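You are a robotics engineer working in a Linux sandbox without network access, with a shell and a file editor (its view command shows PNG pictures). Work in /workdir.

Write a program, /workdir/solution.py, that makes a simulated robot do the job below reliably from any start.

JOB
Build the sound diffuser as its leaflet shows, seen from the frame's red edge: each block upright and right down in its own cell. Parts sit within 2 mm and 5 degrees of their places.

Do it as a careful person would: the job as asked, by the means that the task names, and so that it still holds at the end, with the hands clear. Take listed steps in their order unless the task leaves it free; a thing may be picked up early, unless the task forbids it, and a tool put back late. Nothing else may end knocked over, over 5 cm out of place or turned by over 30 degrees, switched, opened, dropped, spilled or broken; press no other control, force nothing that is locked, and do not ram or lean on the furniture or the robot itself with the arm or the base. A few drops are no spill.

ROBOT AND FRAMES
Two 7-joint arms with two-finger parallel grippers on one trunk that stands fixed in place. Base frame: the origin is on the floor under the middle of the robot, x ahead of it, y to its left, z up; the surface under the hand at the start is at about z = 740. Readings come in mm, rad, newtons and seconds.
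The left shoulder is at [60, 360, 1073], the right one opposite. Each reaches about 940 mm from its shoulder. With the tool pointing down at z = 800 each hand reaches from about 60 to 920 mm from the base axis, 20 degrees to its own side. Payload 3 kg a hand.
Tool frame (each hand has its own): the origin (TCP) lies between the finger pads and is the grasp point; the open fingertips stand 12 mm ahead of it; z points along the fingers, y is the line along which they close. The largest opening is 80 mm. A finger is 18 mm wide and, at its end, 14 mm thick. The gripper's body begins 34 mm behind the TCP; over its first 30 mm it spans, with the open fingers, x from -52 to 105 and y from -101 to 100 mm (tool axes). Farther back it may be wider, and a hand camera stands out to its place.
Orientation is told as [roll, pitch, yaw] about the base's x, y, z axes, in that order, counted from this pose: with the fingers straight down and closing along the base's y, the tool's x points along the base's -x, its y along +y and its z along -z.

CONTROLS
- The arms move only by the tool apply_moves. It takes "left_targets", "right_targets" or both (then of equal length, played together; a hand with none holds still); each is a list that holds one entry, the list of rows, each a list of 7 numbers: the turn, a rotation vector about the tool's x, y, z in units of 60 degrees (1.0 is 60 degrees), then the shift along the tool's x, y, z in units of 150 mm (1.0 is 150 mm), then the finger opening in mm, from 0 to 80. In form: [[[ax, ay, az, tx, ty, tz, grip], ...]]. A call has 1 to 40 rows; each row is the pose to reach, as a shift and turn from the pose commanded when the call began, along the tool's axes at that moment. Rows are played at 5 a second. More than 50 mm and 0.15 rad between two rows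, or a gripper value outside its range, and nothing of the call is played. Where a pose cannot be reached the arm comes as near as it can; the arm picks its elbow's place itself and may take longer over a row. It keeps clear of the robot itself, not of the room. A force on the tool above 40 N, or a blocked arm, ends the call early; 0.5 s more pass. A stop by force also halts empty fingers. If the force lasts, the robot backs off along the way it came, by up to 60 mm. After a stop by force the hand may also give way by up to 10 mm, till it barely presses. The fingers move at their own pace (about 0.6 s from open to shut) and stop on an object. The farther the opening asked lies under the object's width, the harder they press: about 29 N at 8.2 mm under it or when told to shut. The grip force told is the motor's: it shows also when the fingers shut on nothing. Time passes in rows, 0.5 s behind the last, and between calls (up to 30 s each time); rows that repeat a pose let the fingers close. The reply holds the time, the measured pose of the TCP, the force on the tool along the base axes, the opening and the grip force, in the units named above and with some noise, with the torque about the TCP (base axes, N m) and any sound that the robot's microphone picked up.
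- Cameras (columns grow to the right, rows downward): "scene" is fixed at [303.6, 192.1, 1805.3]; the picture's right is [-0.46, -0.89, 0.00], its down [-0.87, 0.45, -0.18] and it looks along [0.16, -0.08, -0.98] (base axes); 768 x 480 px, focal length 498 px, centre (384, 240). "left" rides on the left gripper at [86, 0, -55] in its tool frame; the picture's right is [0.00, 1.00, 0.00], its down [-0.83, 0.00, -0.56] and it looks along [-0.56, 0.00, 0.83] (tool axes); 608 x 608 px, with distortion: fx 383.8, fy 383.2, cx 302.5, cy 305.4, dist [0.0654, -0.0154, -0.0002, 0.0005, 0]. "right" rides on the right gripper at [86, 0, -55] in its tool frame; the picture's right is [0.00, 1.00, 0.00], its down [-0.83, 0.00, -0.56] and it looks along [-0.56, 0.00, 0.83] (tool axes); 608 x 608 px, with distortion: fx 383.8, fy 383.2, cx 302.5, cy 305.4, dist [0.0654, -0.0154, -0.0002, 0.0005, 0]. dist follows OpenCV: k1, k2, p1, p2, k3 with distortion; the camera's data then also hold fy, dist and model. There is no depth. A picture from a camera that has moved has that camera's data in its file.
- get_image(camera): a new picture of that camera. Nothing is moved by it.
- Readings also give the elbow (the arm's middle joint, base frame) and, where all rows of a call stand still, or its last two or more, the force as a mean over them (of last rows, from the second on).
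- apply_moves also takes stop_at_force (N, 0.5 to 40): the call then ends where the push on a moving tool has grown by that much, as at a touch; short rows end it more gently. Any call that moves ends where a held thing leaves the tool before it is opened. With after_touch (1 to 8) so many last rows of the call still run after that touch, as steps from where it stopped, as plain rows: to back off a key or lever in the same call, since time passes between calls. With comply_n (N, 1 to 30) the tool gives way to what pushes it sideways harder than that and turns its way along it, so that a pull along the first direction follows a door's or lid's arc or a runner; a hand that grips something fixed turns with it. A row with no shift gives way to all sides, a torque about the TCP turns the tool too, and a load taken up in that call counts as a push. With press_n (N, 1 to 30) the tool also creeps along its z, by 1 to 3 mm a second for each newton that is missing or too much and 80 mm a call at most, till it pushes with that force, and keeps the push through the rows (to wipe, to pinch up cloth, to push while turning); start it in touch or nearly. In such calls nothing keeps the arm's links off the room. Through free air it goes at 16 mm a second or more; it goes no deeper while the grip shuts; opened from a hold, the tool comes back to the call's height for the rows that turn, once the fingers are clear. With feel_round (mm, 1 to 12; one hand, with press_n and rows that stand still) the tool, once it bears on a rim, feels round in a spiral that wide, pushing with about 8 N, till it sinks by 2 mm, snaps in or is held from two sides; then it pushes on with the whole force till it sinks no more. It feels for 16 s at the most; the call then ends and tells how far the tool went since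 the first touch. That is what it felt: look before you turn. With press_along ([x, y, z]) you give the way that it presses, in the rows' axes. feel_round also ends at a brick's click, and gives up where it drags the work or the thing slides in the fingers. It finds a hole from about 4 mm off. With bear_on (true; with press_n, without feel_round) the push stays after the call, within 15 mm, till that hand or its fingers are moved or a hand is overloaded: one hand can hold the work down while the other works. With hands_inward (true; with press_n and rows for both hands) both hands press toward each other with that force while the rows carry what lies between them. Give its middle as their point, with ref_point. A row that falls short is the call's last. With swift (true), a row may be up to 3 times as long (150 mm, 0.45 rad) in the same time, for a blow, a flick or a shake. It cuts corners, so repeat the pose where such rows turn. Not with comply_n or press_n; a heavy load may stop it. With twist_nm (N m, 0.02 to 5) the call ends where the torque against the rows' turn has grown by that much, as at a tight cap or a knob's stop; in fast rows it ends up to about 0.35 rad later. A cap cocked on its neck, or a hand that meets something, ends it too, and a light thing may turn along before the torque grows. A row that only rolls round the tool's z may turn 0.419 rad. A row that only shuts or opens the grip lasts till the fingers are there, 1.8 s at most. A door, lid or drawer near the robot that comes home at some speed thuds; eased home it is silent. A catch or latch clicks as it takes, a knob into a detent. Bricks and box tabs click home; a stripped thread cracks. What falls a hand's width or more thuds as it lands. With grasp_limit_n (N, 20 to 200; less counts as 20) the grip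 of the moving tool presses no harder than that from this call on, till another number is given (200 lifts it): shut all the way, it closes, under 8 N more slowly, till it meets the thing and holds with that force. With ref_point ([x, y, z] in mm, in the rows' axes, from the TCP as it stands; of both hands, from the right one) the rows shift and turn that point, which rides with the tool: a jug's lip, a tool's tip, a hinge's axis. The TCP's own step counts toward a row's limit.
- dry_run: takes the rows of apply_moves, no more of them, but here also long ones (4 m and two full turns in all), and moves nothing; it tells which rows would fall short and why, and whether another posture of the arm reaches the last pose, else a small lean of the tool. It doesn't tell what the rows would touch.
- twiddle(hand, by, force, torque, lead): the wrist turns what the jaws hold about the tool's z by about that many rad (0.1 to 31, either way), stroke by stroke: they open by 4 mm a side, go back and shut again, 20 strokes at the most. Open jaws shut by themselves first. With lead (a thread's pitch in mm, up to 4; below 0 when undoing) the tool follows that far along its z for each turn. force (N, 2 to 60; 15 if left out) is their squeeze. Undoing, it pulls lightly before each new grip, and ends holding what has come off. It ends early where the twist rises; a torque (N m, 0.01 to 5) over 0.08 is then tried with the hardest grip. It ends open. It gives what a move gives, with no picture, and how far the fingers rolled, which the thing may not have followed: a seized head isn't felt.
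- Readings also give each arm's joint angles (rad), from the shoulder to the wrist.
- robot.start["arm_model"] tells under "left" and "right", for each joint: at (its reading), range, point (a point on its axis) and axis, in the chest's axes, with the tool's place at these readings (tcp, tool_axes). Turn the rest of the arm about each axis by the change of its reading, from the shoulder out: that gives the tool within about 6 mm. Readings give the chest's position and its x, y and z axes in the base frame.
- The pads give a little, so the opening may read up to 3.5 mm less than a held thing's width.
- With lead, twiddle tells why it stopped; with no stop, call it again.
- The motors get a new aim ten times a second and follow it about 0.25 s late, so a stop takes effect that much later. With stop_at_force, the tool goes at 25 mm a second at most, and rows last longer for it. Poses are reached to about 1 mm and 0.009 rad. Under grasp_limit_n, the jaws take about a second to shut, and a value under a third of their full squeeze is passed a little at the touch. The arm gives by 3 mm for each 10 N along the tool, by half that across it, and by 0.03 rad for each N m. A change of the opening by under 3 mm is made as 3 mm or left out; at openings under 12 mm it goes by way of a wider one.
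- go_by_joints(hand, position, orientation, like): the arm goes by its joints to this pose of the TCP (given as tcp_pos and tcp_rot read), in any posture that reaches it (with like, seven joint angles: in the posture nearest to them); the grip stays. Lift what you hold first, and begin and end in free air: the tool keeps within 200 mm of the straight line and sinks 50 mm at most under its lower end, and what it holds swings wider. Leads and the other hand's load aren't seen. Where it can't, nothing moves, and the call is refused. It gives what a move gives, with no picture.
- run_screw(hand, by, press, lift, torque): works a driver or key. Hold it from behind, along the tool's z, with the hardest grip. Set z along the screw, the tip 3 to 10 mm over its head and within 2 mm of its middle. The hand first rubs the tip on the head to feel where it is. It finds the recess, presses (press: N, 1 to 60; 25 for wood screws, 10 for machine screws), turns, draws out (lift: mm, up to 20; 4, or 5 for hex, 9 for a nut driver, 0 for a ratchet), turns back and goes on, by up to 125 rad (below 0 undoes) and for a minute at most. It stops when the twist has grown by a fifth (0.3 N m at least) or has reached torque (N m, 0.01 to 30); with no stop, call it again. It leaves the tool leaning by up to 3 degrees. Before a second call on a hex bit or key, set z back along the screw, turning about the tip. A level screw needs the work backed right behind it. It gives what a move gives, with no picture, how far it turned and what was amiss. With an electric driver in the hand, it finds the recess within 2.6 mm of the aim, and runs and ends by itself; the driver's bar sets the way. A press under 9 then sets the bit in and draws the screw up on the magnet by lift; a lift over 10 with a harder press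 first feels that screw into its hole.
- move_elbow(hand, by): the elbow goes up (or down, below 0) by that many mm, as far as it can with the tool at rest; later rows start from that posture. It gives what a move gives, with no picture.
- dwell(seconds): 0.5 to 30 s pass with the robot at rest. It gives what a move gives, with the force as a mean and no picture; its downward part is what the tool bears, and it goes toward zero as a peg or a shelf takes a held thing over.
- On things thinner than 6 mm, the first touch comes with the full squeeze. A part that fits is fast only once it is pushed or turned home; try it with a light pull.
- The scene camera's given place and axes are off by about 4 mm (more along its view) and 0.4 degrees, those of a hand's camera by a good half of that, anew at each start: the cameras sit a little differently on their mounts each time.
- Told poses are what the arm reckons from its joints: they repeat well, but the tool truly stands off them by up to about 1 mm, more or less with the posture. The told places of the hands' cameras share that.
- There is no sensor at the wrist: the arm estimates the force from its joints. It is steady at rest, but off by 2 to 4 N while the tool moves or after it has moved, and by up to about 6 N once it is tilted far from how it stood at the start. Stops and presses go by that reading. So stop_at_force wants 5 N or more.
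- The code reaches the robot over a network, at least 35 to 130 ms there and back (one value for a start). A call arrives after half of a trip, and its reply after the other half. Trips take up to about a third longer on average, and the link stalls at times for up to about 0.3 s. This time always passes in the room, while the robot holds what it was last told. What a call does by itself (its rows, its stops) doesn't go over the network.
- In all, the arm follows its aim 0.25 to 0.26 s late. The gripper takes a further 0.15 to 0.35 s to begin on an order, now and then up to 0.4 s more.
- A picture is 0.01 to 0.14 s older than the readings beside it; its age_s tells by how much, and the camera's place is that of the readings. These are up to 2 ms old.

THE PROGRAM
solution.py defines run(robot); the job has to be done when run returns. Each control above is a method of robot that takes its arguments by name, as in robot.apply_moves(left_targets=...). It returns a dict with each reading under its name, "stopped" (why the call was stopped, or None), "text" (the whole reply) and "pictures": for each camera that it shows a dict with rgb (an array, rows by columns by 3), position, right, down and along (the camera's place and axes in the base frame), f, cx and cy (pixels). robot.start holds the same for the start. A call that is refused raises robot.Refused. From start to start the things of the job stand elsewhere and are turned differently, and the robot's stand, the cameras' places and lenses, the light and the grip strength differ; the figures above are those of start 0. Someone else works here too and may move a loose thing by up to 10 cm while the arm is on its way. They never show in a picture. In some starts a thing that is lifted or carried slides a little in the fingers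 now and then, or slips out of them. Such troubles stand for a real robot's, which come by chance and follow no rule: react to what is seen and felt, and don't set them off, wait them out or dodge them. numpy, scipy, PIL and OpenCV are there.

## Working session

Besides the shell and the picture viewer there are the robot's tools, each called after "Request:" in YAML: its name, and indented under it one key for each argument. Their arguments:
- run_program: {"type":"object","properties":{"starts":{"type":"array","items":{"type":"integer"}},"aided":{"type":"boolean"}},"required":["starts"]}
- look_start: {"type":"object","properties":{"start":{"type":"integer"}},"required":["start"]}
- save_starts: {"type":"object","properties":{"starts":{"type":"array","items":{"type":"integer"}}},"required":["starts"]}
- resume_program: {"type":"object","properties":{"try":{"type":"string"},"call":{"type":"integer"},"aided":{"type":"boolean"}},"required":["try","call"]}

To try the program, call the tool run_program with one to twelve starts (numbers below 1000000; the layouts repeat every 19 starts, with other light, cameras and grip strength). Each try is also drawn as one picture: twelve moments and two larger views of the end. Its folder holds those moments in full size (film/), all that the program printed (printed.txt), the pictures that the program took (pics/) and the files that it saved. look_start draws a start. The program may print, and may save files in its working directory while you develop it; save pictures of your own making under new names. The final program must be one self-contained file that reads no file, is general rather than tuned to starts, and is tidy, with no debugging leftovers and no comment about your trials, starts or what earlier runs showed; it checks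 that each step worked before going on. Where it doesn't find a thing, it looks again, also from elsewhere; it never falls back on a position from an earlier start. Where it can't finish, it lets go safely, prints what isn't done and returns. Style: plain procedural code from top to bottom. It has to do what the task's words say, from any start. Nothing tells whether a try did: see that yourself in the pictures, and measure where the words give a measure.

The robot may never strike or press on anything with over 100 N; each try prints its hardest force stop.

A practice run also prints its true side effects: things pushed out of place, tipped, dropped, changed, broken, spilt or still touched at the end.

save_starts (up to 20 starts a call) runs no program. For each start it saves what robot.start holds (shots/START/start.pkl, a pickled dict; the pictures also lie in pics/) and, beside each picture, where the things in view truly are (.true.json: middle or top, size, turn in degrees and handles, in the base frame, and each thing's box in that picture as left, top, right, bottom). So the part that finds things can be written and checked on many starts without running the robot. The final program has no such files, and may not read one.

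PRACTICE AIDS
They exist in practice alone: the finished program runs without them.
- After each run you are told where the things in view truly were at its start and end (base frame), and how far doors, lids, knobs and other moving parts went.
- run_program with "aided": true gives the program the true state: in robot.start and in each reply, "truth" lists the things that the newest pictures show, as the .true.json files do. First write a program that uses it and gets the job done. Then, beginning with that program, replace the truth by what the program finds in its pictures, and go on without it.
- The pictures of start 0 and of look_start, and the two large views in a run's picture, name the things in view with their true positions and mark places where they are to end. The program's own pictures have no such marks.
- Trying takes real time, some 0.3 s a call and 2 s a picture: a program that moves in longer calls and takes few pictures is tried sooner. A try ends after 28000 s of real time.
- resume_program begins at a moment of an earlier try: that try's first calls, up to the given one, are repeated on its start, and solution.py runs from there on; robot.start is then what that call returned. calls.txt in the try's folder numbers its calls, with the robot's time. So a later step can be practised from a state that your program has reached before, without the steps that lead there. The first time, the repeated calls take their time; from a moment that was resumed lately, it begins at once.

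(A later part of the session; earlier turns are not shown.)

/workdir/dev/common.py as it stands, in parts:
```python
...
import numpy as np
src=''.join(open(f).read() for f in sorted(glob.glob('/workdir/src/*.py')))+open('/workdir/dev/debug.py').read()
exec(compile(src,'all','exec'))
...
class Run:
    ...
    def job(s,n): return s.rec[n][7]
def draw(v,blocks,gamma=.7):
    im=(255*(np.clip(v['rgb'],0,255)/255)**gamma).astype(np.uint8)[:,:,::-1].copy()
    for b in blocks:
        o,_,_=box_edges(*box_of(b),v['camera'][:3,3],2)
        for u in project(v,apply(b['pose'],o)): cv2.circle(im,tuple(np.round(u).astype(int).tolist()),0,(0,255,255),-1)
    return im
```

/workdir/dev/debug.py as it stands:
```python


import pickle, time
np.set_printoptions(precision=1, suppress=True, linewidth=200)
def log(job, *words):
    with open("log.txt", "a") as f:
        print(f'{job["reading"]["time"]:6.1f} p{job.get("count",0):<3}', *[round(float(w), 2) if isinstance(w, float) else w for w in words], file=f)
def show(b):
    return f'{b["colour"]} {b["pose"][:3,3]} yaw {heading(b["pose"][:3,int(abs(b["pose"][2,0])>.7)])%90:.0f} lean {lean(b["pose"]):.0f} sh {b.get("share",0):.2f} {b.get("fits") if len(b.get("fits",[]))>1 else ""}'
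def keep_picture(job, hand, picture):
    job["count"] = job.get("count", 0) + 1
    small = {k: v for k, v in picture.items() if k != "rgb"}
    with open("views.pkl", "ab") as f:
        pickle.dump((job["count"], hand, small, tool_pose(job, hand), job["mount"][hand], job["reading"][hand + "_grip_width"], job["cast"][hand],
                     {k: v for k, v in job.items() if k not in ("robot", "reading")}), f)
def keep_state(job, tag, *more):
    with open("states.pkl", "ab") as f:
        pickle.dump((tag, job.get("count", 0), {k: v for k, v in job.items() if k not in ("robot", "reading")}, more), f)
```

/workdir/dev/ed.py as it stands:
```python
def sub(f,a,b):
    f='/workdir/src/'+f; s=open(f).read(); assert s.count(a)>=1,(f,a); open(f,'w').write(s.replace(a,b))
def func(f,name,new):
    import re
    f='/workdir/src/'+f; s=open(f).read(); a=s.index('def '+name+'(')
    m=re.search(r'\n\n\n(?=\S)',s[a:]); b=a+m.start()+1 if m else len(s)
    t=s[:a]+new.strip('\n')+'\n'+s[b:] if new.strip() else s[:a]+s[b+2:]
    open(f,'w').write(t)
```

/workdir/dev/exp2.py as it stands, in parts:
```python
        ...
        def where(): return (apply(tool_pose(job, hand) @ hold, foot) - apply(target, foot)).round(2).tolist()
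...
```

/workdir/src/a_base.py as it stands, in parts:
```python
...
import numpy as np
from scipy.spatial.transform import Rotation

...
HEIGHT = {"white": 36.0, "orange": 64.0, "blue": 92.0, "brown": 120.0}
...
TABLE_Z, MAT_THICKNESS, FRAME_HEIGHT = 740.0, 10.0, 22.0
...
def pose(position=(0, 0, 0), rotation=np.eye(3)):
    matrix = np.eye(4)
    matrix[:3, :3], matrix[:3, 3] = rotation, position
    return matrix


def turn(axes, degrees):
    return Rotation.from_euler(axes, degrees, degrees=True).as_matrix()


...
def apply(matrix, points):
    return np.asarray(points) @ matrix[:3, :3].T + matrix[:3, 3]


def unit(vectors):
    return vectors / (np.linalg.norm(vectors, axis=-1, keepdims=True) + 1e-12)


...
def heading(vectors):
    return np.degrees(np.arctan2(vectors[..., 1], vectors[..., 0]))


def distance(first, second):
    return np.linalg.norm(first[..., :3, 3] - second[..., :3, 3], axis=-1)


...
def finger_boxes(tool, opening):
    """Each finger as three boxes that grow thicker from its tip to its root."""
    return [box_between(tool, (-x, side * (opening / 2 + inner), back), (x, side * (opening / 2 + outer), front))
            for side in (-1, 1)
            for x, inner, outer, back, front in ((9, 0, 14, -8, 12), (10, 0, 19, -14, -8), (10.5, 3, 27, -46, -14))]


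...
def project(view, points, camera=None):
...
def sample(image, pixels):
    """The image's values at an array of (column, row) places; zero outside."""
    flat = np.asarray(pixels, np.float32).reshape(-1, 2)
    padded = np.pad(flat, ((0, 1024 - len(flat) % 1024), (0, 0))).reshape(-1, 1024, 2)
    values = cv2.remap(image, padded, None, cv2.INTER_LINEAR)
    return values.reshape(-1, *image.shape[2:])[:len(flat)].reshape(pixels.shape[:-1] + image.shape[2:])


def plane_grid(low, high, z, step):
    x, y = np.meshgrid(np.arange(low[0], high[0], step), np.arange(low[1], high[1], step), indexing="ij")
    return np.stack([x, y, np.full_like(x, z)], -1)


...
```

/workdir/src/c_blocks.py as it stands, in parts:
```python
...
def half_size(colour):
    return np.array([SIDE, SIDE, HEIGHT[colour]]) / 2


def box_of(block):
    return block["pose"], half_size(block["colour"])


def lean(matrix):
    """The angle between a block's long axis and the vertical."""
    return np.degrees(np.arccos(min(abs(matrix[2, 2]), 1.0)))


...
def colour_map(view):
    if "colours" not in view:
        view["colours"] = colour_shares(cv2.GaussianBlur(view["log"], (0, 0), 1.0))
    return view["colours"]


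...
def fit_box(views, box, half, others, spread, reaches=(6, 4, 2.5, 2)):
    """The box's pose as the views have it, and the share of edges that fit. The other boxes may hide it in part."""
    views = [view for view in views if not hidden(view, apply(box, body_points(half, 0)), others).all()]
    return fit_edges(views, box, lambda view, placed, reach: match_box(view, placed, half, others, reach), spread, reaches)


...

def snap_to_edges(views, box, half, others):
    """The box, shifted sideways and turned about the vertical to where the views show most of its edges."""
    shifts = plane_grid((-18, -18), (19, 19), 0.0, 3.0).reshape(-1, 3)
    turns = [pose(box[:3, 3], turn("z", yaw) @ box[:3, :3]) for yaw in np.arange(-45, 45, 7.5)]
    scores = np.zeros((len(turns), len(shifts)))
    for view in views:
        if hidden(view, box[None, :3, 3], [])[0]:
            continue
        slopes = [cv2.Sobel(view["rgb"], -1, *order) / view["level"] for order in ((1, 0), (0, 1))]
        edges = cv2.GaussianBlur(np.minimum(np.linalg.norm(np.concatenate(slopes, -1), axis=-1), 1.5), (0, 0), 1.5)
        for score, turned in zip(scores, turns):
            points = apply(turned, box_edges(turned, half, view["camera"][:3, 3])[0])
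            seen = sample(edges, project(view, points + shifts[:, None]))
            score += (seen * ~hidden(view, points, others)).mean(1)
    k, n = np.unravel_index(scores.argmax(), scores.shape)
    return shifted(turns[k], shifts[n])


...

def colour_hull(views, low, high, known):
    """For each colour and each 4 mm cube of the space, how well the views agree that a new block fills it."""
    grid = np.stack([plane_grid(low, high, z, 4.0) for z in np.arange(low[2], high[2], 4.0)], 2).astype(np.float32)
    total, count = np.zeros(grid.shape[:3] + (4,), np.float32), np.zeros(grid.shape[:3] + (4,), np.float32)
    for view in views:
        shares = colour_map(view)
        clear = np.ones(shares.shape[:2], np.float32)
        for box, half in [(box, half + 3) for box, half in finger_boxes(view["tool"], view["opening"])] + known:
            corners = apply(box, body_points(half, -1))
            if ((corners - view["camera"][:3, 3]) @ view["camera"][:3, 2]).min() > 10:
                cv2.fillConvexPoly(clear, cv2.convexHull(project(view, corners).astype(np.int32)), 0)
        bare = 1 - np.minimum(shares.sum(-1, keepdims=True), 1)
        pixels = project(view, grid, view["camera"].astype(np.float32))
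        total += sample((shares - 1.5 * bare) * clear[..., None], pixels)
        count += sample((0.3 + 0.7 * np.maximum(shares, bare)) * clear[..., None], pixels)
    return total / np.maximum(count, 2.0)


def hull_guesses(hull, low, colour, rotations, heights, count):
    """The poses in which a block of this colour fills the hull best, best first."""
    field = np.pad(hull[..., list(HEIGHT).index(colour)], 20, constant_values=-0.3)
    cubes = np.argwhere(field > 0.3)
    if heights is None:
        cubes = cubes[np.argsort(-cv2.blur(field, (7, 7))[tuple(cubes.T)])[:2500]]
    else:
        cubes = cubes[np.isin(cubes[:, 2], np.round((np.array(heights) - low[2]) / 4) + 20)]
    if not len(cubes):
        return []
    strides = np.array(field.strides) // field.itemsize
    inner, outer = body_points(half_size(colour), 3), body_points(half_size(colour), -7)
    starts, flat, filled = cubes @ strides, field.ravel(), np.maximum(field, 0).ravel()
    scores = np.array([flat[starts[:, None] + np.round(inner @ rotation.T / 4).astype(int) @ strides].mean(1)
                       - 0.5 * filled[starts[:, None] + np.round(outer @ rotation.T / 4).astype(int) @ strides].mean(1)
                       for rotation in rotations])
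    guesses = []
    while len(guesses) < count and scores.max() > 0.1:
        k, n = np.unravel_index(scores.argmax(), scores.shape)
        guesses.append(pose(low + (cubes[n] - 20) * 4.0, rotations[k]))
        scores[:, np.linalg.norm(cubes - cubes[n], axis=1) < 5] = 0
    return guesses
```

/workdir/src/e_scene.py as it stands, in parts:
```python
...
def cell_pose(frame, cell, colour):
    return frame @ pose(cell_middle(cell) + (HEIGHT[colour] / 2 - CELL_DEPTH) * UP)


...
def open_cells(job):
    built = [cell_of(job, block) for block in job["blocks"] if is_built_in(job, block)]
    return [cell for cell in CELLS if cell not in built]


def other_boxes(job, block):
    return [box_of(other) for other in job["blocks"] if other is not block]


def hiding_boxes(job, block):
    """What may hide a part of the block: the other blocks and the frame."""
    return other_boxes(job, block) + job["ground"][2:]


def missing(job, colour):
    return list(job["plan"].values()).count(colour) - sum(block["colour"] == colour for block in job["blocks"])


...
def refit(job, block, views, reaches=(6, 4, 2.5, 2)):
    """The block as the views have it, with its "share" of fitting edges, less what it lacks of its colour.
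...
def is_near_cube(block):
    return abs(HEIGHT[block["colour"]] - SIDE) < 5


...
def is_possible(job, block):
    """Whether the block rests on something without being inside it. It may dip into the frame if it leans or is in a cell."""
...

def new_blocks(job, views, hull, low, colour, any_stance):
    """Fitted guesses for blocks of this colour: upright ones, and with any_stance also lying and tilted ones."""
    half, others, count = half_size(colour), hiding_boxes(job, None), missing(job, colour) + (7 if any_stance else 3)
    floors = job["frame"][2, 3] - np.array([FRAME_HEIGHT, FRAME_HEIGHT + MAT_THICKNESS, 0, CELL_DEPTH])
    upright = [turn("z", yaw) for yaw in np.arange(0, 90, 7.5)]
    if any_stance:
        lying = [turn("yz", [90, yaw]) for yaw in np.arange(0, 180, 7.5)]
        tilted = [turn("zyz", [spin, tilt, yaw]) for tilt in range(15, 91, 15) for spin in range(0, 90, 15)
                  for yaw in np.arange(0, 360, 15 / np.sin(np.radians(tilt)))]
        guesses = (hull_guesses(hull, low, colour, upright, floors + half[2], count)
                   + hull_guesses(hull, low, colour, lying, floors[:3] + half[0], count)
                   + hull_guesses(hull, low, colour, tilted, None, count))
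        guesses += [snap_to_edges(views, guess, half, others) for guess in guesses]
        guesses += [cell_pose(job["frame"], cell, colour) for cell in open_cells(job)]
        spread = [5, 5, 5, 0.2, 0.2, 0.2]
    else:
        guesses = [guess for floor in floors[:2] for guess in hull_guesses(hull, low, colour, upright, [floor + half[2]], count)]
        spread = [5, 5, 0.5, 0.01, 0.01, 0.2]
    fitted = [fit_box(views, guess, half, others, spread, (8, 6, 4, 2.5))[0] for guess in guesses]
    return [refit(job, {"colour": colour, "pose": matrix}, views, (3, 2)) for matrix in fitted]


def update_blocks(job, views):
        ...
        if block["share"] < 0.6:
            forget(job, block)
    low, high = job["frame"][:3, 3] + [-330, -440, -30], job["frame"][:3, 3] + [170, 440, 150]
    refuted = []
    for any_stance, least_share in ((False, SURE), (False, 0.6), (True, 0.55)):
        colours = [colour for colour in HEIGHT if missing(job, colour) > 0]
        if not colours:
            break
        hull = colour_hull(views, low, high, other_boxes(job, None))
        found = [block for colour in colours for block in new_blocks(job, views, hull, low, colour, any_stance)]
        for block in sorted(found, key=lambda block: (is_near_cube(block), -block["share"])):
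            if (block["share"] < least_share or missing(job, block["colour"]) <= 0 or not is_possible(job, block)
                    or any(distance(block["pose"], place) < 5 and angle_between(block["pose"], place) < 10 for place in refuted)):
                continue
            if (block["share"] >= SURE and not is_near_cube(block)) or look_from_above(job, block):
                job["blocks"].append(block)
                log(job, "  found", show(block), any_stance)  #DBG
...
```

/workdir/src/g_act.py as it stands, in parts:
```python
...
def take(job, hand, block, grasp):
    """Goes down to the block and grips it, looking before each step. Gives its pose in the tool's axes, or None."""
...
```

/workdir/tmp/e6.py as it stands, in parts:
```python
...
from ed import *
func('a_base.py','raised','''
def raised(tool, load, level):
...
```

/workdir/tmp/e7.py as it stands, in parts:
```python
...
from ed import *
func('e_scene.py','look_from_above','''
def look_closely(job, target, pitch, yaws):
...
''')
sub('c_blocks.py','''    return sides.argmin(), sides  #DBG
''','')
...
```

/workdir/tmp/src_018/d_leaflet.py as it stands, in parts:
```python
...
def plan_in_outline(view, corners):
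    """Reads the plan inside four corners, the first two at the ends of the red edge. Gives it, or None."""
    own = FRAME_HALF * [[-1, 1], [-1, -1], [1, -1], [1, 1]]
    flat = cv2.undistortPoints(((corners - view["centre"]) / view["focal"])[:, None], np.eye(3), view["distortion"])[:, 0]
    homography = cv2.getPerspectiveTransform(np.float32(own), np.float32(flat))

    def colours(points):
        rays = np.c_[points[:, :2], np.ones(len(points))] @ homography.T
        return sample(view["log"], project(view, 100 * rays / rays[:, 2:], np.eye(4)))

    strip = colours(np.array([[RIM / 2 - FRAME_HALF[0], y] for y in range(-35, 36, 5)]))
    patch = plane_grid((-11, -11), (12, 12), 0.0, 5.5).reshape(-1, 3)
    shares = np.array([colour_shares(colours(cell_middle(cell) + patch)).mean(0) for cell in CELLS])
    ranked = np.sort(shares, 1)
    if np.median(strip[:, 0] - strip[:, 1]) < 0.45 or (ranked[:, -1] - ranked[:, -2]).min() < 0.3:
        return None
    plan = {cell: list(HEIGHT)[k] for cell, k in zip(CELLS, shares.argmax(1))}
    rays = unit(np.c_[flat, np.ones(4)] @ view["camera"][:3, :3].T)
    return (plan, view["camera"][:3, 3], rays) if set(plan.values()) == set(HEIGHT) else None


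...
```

View /workdir/tmp/a.png

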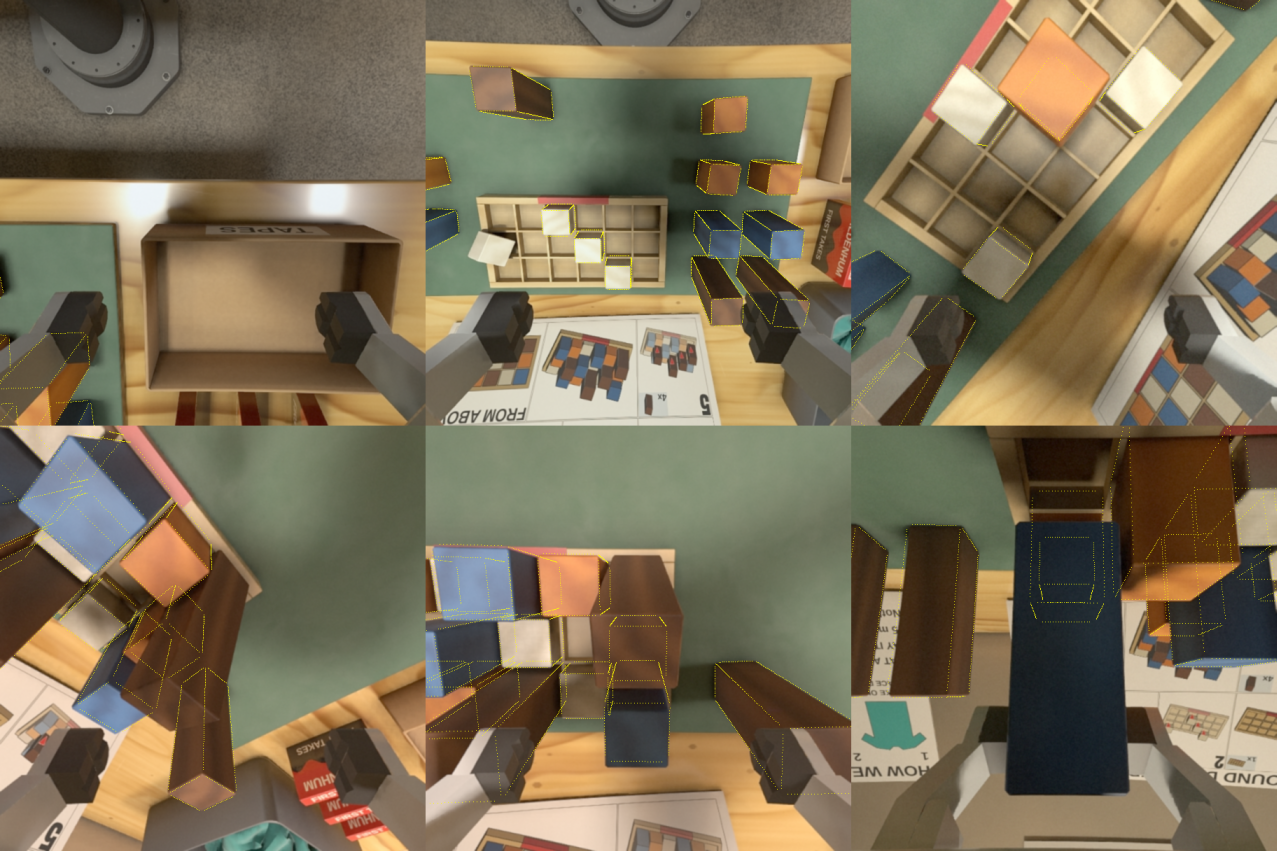

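```bash
cd /workdir; cp -r src tmp/src_019; cat > tmp/e8.py <<'EOF'
import sys; sys.path.insert(0,'/workdir/dev')
from ed import *
func('a_base.py','hidden','''
def rays_through(view, pixels):
    """The points at depth 1, in the camera's axes, that these pixels show."""
    flat = cv2.undistortPoints(((pixels - view["centre"]) / view["focal"]).reshape(-1, 1, 2), np.eye(3), view["distortion"])[:, 0]
    return np.c_[flat, np.ones(len(flat))].reshape(*pixels.shape[:-1], 3)


def entries(view, points, boxes, margin):
    """For the boxes and then the fingers, at what share of the way to each point the line of sight enters them."""
    shares = []
    for box, half in [*boxes, *((box, half + 2.5) for box, half in finger_boxes(view["tool"], view["opening"]))]:
        inverse = np.linalg.inv(box)
        eye = apply(inverse, view["camera"][:3, 3])
        ray = np.moveaxis(apply(inverse, points) - eye + 1e-9, -1, 0)
        ends = [((-size - start) / along, (size - start) / along) for size, start, along in zip(half + margin, eye, ray)]
        enter, leave = np.max([np.minimum(*pair) for pair in ends], 0), np.min([np.maximum(*pair) for pair in ends], 0)
        shares.append(np.where((enter < leave) & (leave > 0), enter, 1e6))
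    return np.array(shares)


def hidden(view, points, boxes):
    """Which points lie outside the picture, or behind the fingers or one of the boxes."""
    pixels = project(view, points)
    is_outside = ((pixels < 4) | (pixels > np.array(view["rgb"].shape[1::-1]) - 5)).any(-1)
    return is_outside | (entries(view, points, boxes, 1.5) < 1).any(0)
''')
sub('d_leaflet.py','''    flat = cv2.undistortPoints(((corners - view["centre"]) / view["focal"])[:, None], np.eye(3), view["distortion"])[:, 0]
    homography = cv2.getPerspectiveTransform(np.float32(own), np.float32(flat))''','''    corner_rays = rays_through(view, corners)
    homography = cv2.getPerspectiveTransform(np.float32(own), np.float32(corner_rays[:, :2]))''')
sub('d_leaflet.py','unit(np.c_[flat, np.ones(4)] @','unit(corner_rays @')
func('c_blocks.py','snap_to_edges','''
def edge_maps(view, colour):
    """How strong the edges at this colour are, for six directions in the picture."""
    across, down = (cv2.Sobel(view["rgb"], -1, *order) / view["level"] for order in ((1, 0), (0, 1)))
    at_colour = cv2.dilate(colour_map(view)[..., list(HEIGHT).index(colour)], np.ones((5, 5), np.uint8))
    maps = []
    for angle in np.radians(np.arange(0, 180, 30), dtype=np.float32):
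        strength = (np.linalg.norm(down * np.cos(angle) - across * np.sin(angle), axis=-1)
                    - np.linalg.norm(across * np.cos(angle) + down * np.sin(angle), axis=-1))
        maps.append(cv2.GaussianBlur(np.clip(strength, 0, 0.5) * at_colour, (0, 0), 2.0) - 0.08)
    return np.array(maps)


def snap_to_edges(views, block, others):
    """A few poses near the block's, shifted and turned to where the nearest views show most edges of its colour."""
    box, half = box_of(block)
    angles = np.linspace(-0.7, 0.7, 9)
    tilts = angles if is_near_cube(block) else angles / 2
    turns = box[:3, :3] @ Rotation.from_rotvec(list(itertools.product(tilts, tilts, angles))).as_matrix()
    shifts = np.array(list(itertools.product(range(-12, 13, 3), repeat=3)))
    edges = [np.roll(np.eye(3), -axis, 0) * [[1], [first], [second]] for axis in range(3) for first in (-1, 1) for second in (-1, 1)]
    own = np.array([[(share * along + a + b) * (half - 0.5), along, a, b] for along, a, b in edges for share in (-0.7, -0.25, 0.25, 0.7)])
    offsets, along, *normals = np.einsum("rij,pkj->kpri", turns, own)
    points, scores = box[:3, 3] + offsets, np.zeros((len(turns), len(shifts)), np.float32)
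    views = [view for view in views if not hidden(view, box[None, :3, 3], [])[0]]
    for view in sorted(views, key=lambda view: distance(view["camera"], box))[:6]:
        maps, pixels = edge_maps(view, block["colour"]), project(view, points)
        is_seen = (((view["camera"][:3, 3] - points) * normals).sum(-1) > 0).any(0) & ~hidden(view, points, others)
        directions = np.round(heading(project(view, points + along) - pixels) / 30) % 6
        places = (directions * maps[0].size + np.round(pixels) @ [1, maps.shape[2]]).astype(int)
        steps = (np.round(project(view, box[:3, 3] + shifts) - project(view, box[:3, 3])) @ [1, maps.shape[2]]).astype(int)
        for place, seen in zip(places, is_seen):
            scores[seen] += maps.take(place[seen, None] + steps, mode="clip")
    poses = []
    for _ in range(3):
        k, n = np.unravel_index(scores.argmax(), scores.shape)
        poses.append(pose(box[:3, 3] + shifts[n], turns[k]))
        scores[np.ix_(np.abs(turns - turns[k]).max((1, 2)) < 0.25, np.abs(shifts - shifts[n]).max(1) < 7)] = -np.inf
    return poses
''')
func('c_blocks.py','colour_hull','''
def colour_hull(views, low, high, known):
    """For each colour and each 4 mm cube of the space, how well the views agree that a block other than the known fills it."""
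    grid = np.stack([plane_grid(low, high, z, 4.0) for z in np.arange(low[2], high[2], 4.0)], 2).astype(np.float32)
    total, count = np.zeros(grid.shape[:3] + (4,), np.float32), np.zeros(grid.shape[:3] + (4,), np.float32)
    own_colours = np.float32([[block["colour"] == colour for colour in HEIGHT] for block in known] + [[0] * 4] * 6)
    for view in views:
        camera, shares = view["camera"].astype(np.float32), colour_map(view)[::2, ::2]
        rays = rays_through(view, 2.0 * np.indices(shares.shape[:2])[::-1].transpose(1, 2, 0))
        depths = entries(view, apply(camera, rays), list(map(box_of, known)), 3.0)
        explained = shares * own_colours[depths.argmin(0)] * (depths.min(0) < 1e6)[..., None]
        against = 1 - np.minimum((shares - explained).sum(-1, keepdims=True), 1) - explained
        pixels = project(view, grid, camera) / 2
        in_front = (grid - camera[:3, 3]) @ camera[:3, 2] < sample(cv2.erode(np.float32(depths.min(0)), None), pixels)
        total += sample(shares - explained - 1.5 * against, pixels) * in_front[..., None]
        count += sample((0.3 + 0.7 * np.maximum(shares, against)) * (1 - explained), pixels) * in_front[..., None]
    return total / np.maximum(count, 2.0)
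''')
sub('c_blocks.py','''        cubes = cubes[np.argsort(-cv2.blur(field, (7, 7))[tuple(cubes.T)])[:2500]]''','''        lump = uniform_filter(field, 7) - 0.7 * uniform_filter(np.maximum(field, 0), 17)
        cubes = cubes[np.argsort(-lump[tuple(cubes.T)])[:4000]]''')
sub('a_base.py','from scipy.spatial','from scipy.ndimage import uniform_filter\nfrom scipy.spatial')
func('e_scene.py','new_blocks','''
def new_blocks(job, views, hull, low, colour, any_stance):
    """Fitted guesses for blocks of this colour: upright ones on the mat or the table, or ones in any stance anywhere."""
    half, others, count = half_size(colour), hiding_boxes(job, None), missing(job, colour) + 3
    if any_stance:
        stances = [turn("zyz", [spin, tilt, yaw]) for tilt in range(0, 91, 15) for spin in (0, 30, 60)
                   for yaw in np.linspace(0, 360, int(24 * np.sin(np.radians(tilt))) + 1, endpoint=False)]
        guesses = [matrix for guess in hull_guesses(hull, low, colour, stances, None, count)
                   for matrix in snap_to_edges(views, {"colour": colour, "pose": guess}, others)]
        guesses += [cell_pose(job["frame"], cell, colour) for cell in open_cells(job)]
        spread = [5, 5, 5, 0.2, 0.2, 0.2]
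    else:
        stances = [turn("z", yaw) for yaw in np.arange(0, 90, 7.5)]
        floors = job["frame"][2, 3] - FRAME_HEIGHT - np.array([0, MAT_THICKNESS])
        guesses = [guess for floor in floors for guess in hull_guesses(hull, low, colour, stances, [floor + half[2]], count)]
        spread = [5, 5, 0.5, 0.01, 0.01, 0.2]
    fitted = [fit_box(views, guess, half, others, spread, (8, 6, 4, 2.5))[0] for guess in guesses]
    return [refit(job, {"colour": colour, "pose": matrix}, views, (3, 2)) for matrix in fitted]
''')
sub('e_scene.py','hull = colour_hull(views, low, high, other_boxes(job, None))','hull = colour_hull(views, low, high, job["blocks"])')
EOF
python3 tmp/e8.py; cat > dev/t25.py <<'EOF'
# offline any-stance search on saved survey states
from common import *
import common
for a in sys.argv[1:]:
    name,n=a.split(':'); R=Run(name); tag,n,job,more=[s for s in R.states if s[0]=='survey' and s[1]>=int(n)][0]
    ns=[k for k in sorted(R.rec) if k<=n][-more[0]:]; V=[R.view(k) for k in ns]
    low, high = job["frame"][:3, 3] + [-330, -440, -30], job["frame"][:3, 3] + [170, 440, 180]
    t=time.time(); hull=colour_hull(V,low,high,job['blocks']); t1=time.time()
    for c in HEIGHT:
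        if missing(job,c)>0:
            B=sorted(new_blocks(job,V,hull,low,c,True),key=lambda b:-b['share']); out=[]
            for b in B:
                if all(distance(b['pose'],o['pose'])>3 or abs(b['share']-o['share'])>.1 for o in out): out.append(b)
            print(a,len(V),c,'%.0f+%.0fs'%(t1-t,time.time()-t1),*['%s l%.0f %.2f%s |'%(b['pose'][:3,3].round().astype(int),lean(b['pose']),b['share'],'' if is_possible(job,b) else 'X') for b in out[:3]],flush=True)
EOF
cd dev; export OMP_NUM_THREADS=1 OPENBLAS_NUM_THREADS=1; python3 t25.py 019_start12:40 019_start12:88 019_start17:40 019_start17:60 019_start18:178 019_start18:228 018_start12:35 > ../tmp/p1.txt 2>&1 & python3 t25.py 019_start16:30 019_start16:93 019_start16:114 019_start16:175 019_start18:40 019_start18:118 016_start0:30  > ../tmp/p2.txt 2>&1; wait; cat ../tmp/p1.txt ../tmp/p2.txt
```

```text
019_start12:40 9 brown 3+9s [ 639 -147  804] l74 0.94 | [ 637 -148  800] l75 0.60X | [511 295 759] l89 0.60X |
019_start12:88 9 white 2+6s [ 665 -194  790] l50 0.97 | [ 801 -463  834] l37 0.63X | [ 383 -253  763] l16 0.59 |
019_start17:40 9 white 3+7s [658  30 790] l0 0.78 | [ 389 -363  779] l74 0.70X | [ 387 -368  773] l74 0.62 |
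019_start17:60 9 orange 2+9s [670 -63 826] l0 0.92 | [670 -63 826] l0 0.81 | [668 -63 827] l6 0.61 |
019_start18:178 9 brown 3+7s [484  75 827] l17 0.93X | [479  75 810] l17 0.66X | [476  75 801] l17 0.60X |
019_start18:228 6 brown 1+4s [481  76 827] l32 0.93X | [476  76 818] l32 0.68X | [481  76 828] l32 0.46X |
018_start12:35 6 white 2+5s [706 -18 791] l58 0.90 | [ 624 -141  762] l14 0.66X | [820 100 757] l82 0.63X |
019_start16:30 9 white 3+6s [237 195 773] l17 0.67X | [242 196 791] l26 0.67X | [236 199 772] l27 0.66 |
019_start16:93 9 blue 3+8s [484 147 769] l90 0.85 | [487 148 766] l89 0.64X | [492 160 755] l89 0.50X |
019_start16:114 9 blue 3+8s [ 427 -250  780] l73 0.91 | [ 431 -251  759] l83 0.46X | [ 426 -251  782] l58 0.45X |
019_start16:175 9 blue 2+7s [ 379 -225  769] l90 0.83 | [ 378 -225  774] l76 0.54X | [ 377 -227  776] l57 0.39X |
019_start18:40 9 white 2+6s [235 199 772] l34 0.63 | [ 405 -185  770] l90 0.61 | [230 198 755] l36 0.59X |
019_start18:118 9 orange 3+8s [ 499 -152  805] l0 0.91 | [ 505 -148  807] l16 0.50 | [ 506 -147  803] l14 0.47 |
016_start0:30 6 white 2+5s [ 421 -228  770] l90 0.93 | [523 -89 764] l19 0.69X | [697 -17 911] l58 0.64X |
```

```bash
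cd /workdir/dev; cat > t26.py <<'EOF'
from common import *
ims=[]
for a,c,p in (('019_start16:30','white',(481.6,-44.5,790.1)),('019_start18:40','white',(404,-184,770)),('019_start17:40','white',(658,30,790))):
    name,n=a.split(':'); R=Run(name); tag,n,job,more=[s for s in R.states if s[0]=='survey' and s[1]>=int(n)][0]
    ns=[k for k in sorted(R.rec) if k<=n][-more[0]:]; V=[R.view(k) for k in ns]
    low, high = job["frame"][:3, 3] + [-330, -440, -30], job["frame"][:3, 3] + [170, 440, 180]
    hull=colour_hull(V,low,high,job['blocks'])
    print(a,[g[:3,3].round().astype(int).tolist() for g in hull_guesses(hull,low,c,[turn('z',y) for y in (0,30,60)],None,14)])
    k=int((p[2]-low[2])/4); h=hull[::-1,::-1,k,0]
    im=cv2.applyColorMap(np.uint8(np.clip(h*127+128,0,255)),cv2.COLORMAP_JET); im=cv2.resize(im,(660,375),interpolation=0)
    v=V[1]; w=np.uint8(colour_map(v)[...,0]*255)
    ims.append(np.hstack([im,cv2.resize(draw(v,[]),(375,375)),cv2.resize(np.dstack([w]*3),(375,375))]))
cv2.imwrite('/workdir/tmp/a.png',np.vstack(ims))
EOF
python3 t26.py
```

```text
019_start16:30 [[662, -400, 834], [662, -400, 858], [230, 196, 758], [230, 232, 762], [638, -396, 870], [482, -48, 798], [662, -412, 818], [626, -396, 890], [226, 252, 758], [610, -396, 906], [658, -400, 878], [642, -400, 850], [666, 48, 806], [238, 192, 790]]
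019_start18:40 [[406, -186, 767], [666, -346, 823], [230, 210, 763], [662, -346, 843], [230, 282, 763], [666, -370, 831], [230, 230, 763], [230, 262, 763], [626, -346, 883], [662, -350, 871], [614, -346, 899], [238, 210, 795], [226, 302, 759], [594, -346, 931]]
019_start17:40 [[656, 33, 794], [812, 125, 758], [812, -399, 830], [656, 33, 774], [816, -395, 850], [356, -67, 758], [356, -87, 758], [816, 297, 794], [380, -371, 762], [380, -263, 758], [776, -395, 882], [816, 33, 786], [380, -303, 758], [380, -351, 762]]
```

View /workdir/tmp/a.png

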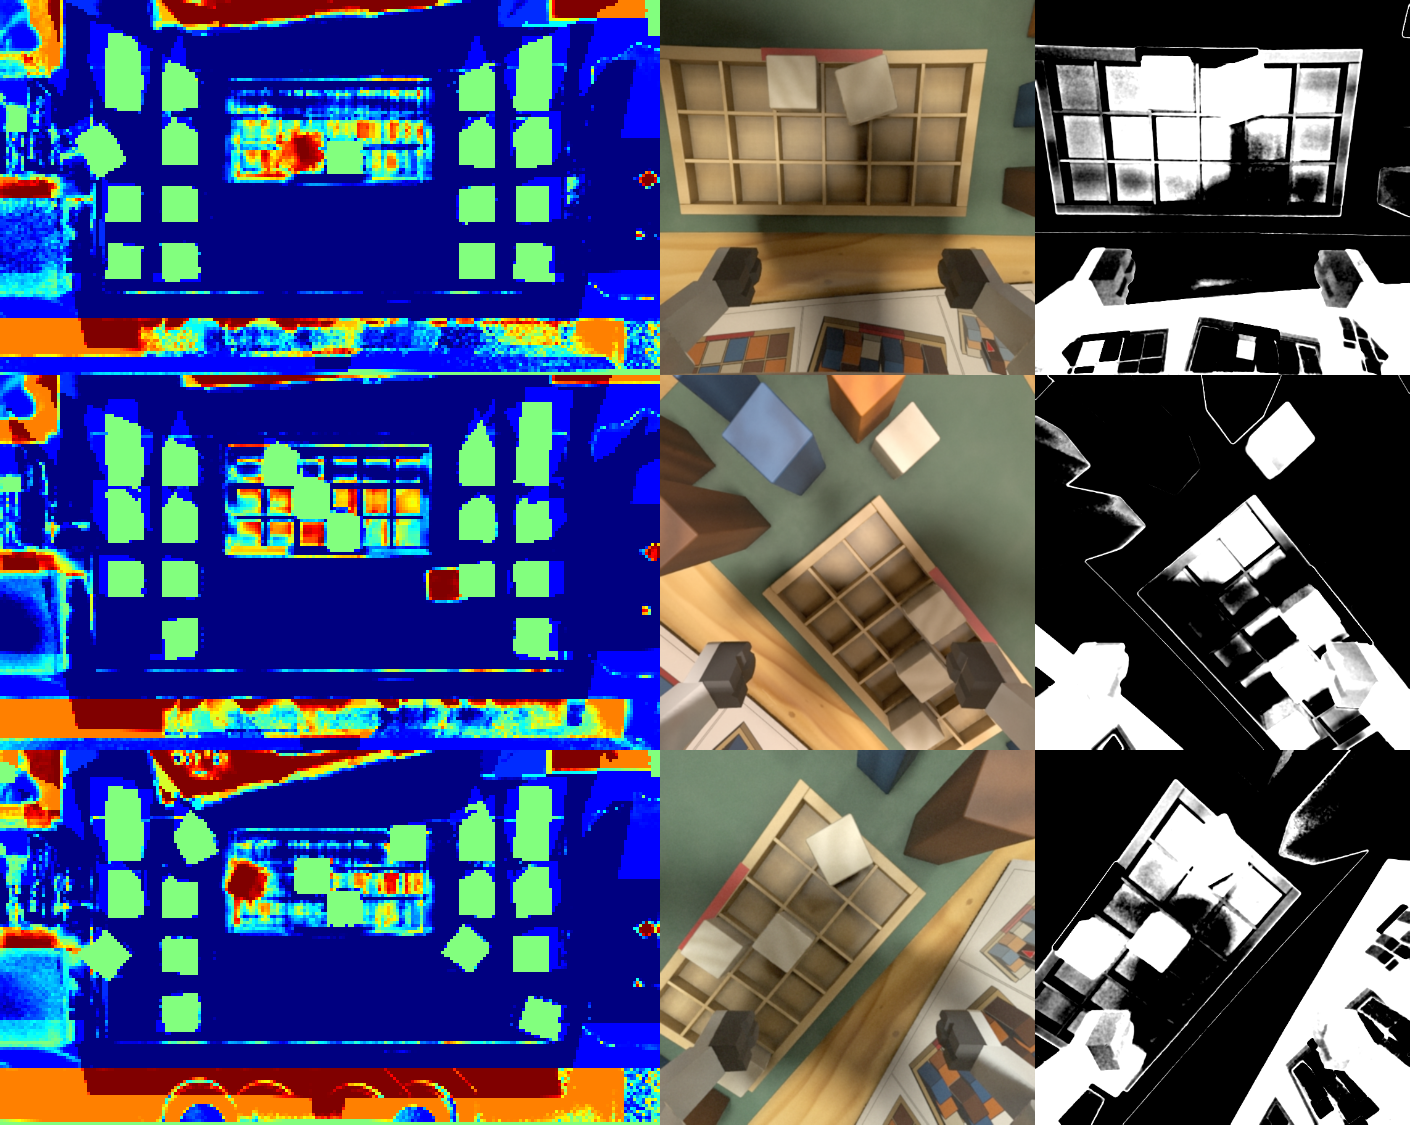

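```bash
cd /workdir; grep -h " above " runs/01[6-9]*/log.txt | sed 's/.*above //' | awk '{for(i=1;i<=NF;i++) if($i=="sh") s=$(i+1); print s, $0}' | sort -n | cut -c1-90 | awk 'NR<=32' | tail -22; grep -c " above " runs/01[6-9]*/log.txt | awk -F: '{s+=$2} END {print s}'; grep -B3 -A3 "343.9 p68" runs/019_start16/log.txt | cut -c1-150;  grep -B3 -A2 "538.9 p105 move" runs/019_start16/log.txt | cut -c1-150; grep -A10 "196.7 p45 TRANSFER" runs/018_start7/log.txt | cut -c1-150
```

```text
0.36 white [ 381.2 -166.2  768.3] yaw 2 lean 89 sh 0.36  [-2.9  1.   2.1]
0.38 white [374.8 333.3 756.8] yaw 4 lean 84 sh 0.38  [-4.1 -0.6 -2.6]
0.38 white [383.  188.9 764.5] yaw 1 lean 8 sh 0.38  [2.  1.3 0.9]
0.43 white [385.6 209.8 766.1] yaw 1 lean 83 sh 0.43  [ 1.7 -1.1  0.5]
0.45 white [384.  171.3 764.3] yaw 85 lean 11 sh 0.45  [ 0.4 -1.3  0.7]
0.46 white [658.3  29.5 790. ] yaw 66 lean 0 sh 0.46  [ 0.7 -0.8 -0. ]
0.47 white [377.  330.3 763.3] yaw 86 lean 87 sh 0.47  [-3.5 -0.1 -0. ]
0.47 white [378.4 330.4 759.2] yaw 89 lean 87 sh 0.47  [-1.4 -1.4 -0.2]
0.47 white [378.5 232.6 759.8] yaw 86 lean 89 sh 0.47  [-1.1 -0.5 -2.1]
0.47 white [383.7 189.7 763.6] yaw 88 lean 17 sh 0.47  [0.3 1.2 2. ]
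0.48 white [376.9 333.8 760.8] yaw 86 lean 85 sh 0.48  [-2.5 -0.6 -0.6]
0.49 white [384.3 231.1 762.5] yaw 90 lean 75 sh 0.49  [-0.   0.1 -0.6]
0.49 white [384.9 191.2 769.6] yaw 86 lean 89 sh 0.49  [-0.1  0.4  2.3]
0.50 white [ 624.5 -101.4  777.3] yaw 90 lean 0 sh 0.50  [ 1.1 -0.2  0. ]
0.50 white [386.5 206.2 765.9] yaw 88 lean 87 sh 0.50  [ 1.8 -2.4 -0.8]
0.52 white [374.5 183.8 764.4] yaw 0 lean 79 sh 0.52  [-3.3 -4.4 -0.2]
0.57 white [ 624.4 -101.2  777.3] yaw 90 lean 0 sh 0.57  [ 1.  -0.2  0. ]
0.57 white [376.3 331.1 759.3] yaw 3 lean 90 sh 0.57  [-2.8 -1.8  1. ]
0.61 white [376.9 329.9 759.3] yaw 3 lean 81 sh 0.61  [-3.3 -0.5 -1.5]
0.89 white [458.5 195.9 768.3] yaw 18 lean 0 sh 0.89  [-0.4 -0.3 -0. ]
0.89 white [459.3 196.2 768.9] yaw 18 lean 0 sh 0.89  [ 0.5  0.4 -0. ]
0.93 white [658.7  29.5 790. ] yaw 67 lean 0 sh 0.93  [ 1.2 -1.  -1. ]
76
 330.7 p67    down [ 0.2  0.  -0.4] [-0.5, 0.6, 0.0]
 333.2 p68    look orange [ 515.4 -185.   791.1] yaw 89 lean 0 sh 0.87  [-0.2  0.6  0. ]
 338.9 p68  TRANSFER right orange [411.  192.3 782.1] yaw 90 lean 0 sh 0.85  grasp [ 0.  0. 25.] yaw 0 tilt 8 to (1, 5) 90
 343.9 p68  move ended right  [-2.2 -0.7 -4.8] 0.46
 345.8 p68  TRANSFER right orange [ 410.7 -278.2  782.1] yaw 4 lean 0 sh 0.83  grasp [ 0.  0. 30.] yaw 4 tilt 0 to (0, 1) 0
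 349.4 p69    look orange [ 410.7 -278.6  782.1] yaw 3 lean 0 sh 0.98  [-0.  -0.4  0. ]
 354.1 p70    look orange [ 411.1 -278.4  782.1] yaw 3 lean 0 sh 0.97  [ 0.4  0.3 -0. ]
 528.9 p104 move ended right stopped in row 7 (right hand): the force on the tool changed by as much as  [-1.4  0.5  9. ] 0.38
 528.9 p104   down [-1.8  0.3  0. ] [0.2, -0.5, 0.5]
 531.3 p105   look brown [379.7 207.7 810.1] yaw 0 lean 0 sh 0.86  [-1.8  0.4 -0. ]
 538.9 p105 move ended right  [-3.6 -1.7 -5. ] 0.3
 538.9 p105 TRANSFER left blue [483.7 147.4 769.1] yaw 0 lean 90 sh 0.88  grasp [ -7.  -0. -13.] yaw -90 tilt 60 to (array([321.2,  57.5, 769.1]), 90)
 542.9 p106   look blue [483.9 146.9 769.1] yaw 0 lean 90 sh 0.82  [ 0.2 -0.5  0. ]
```

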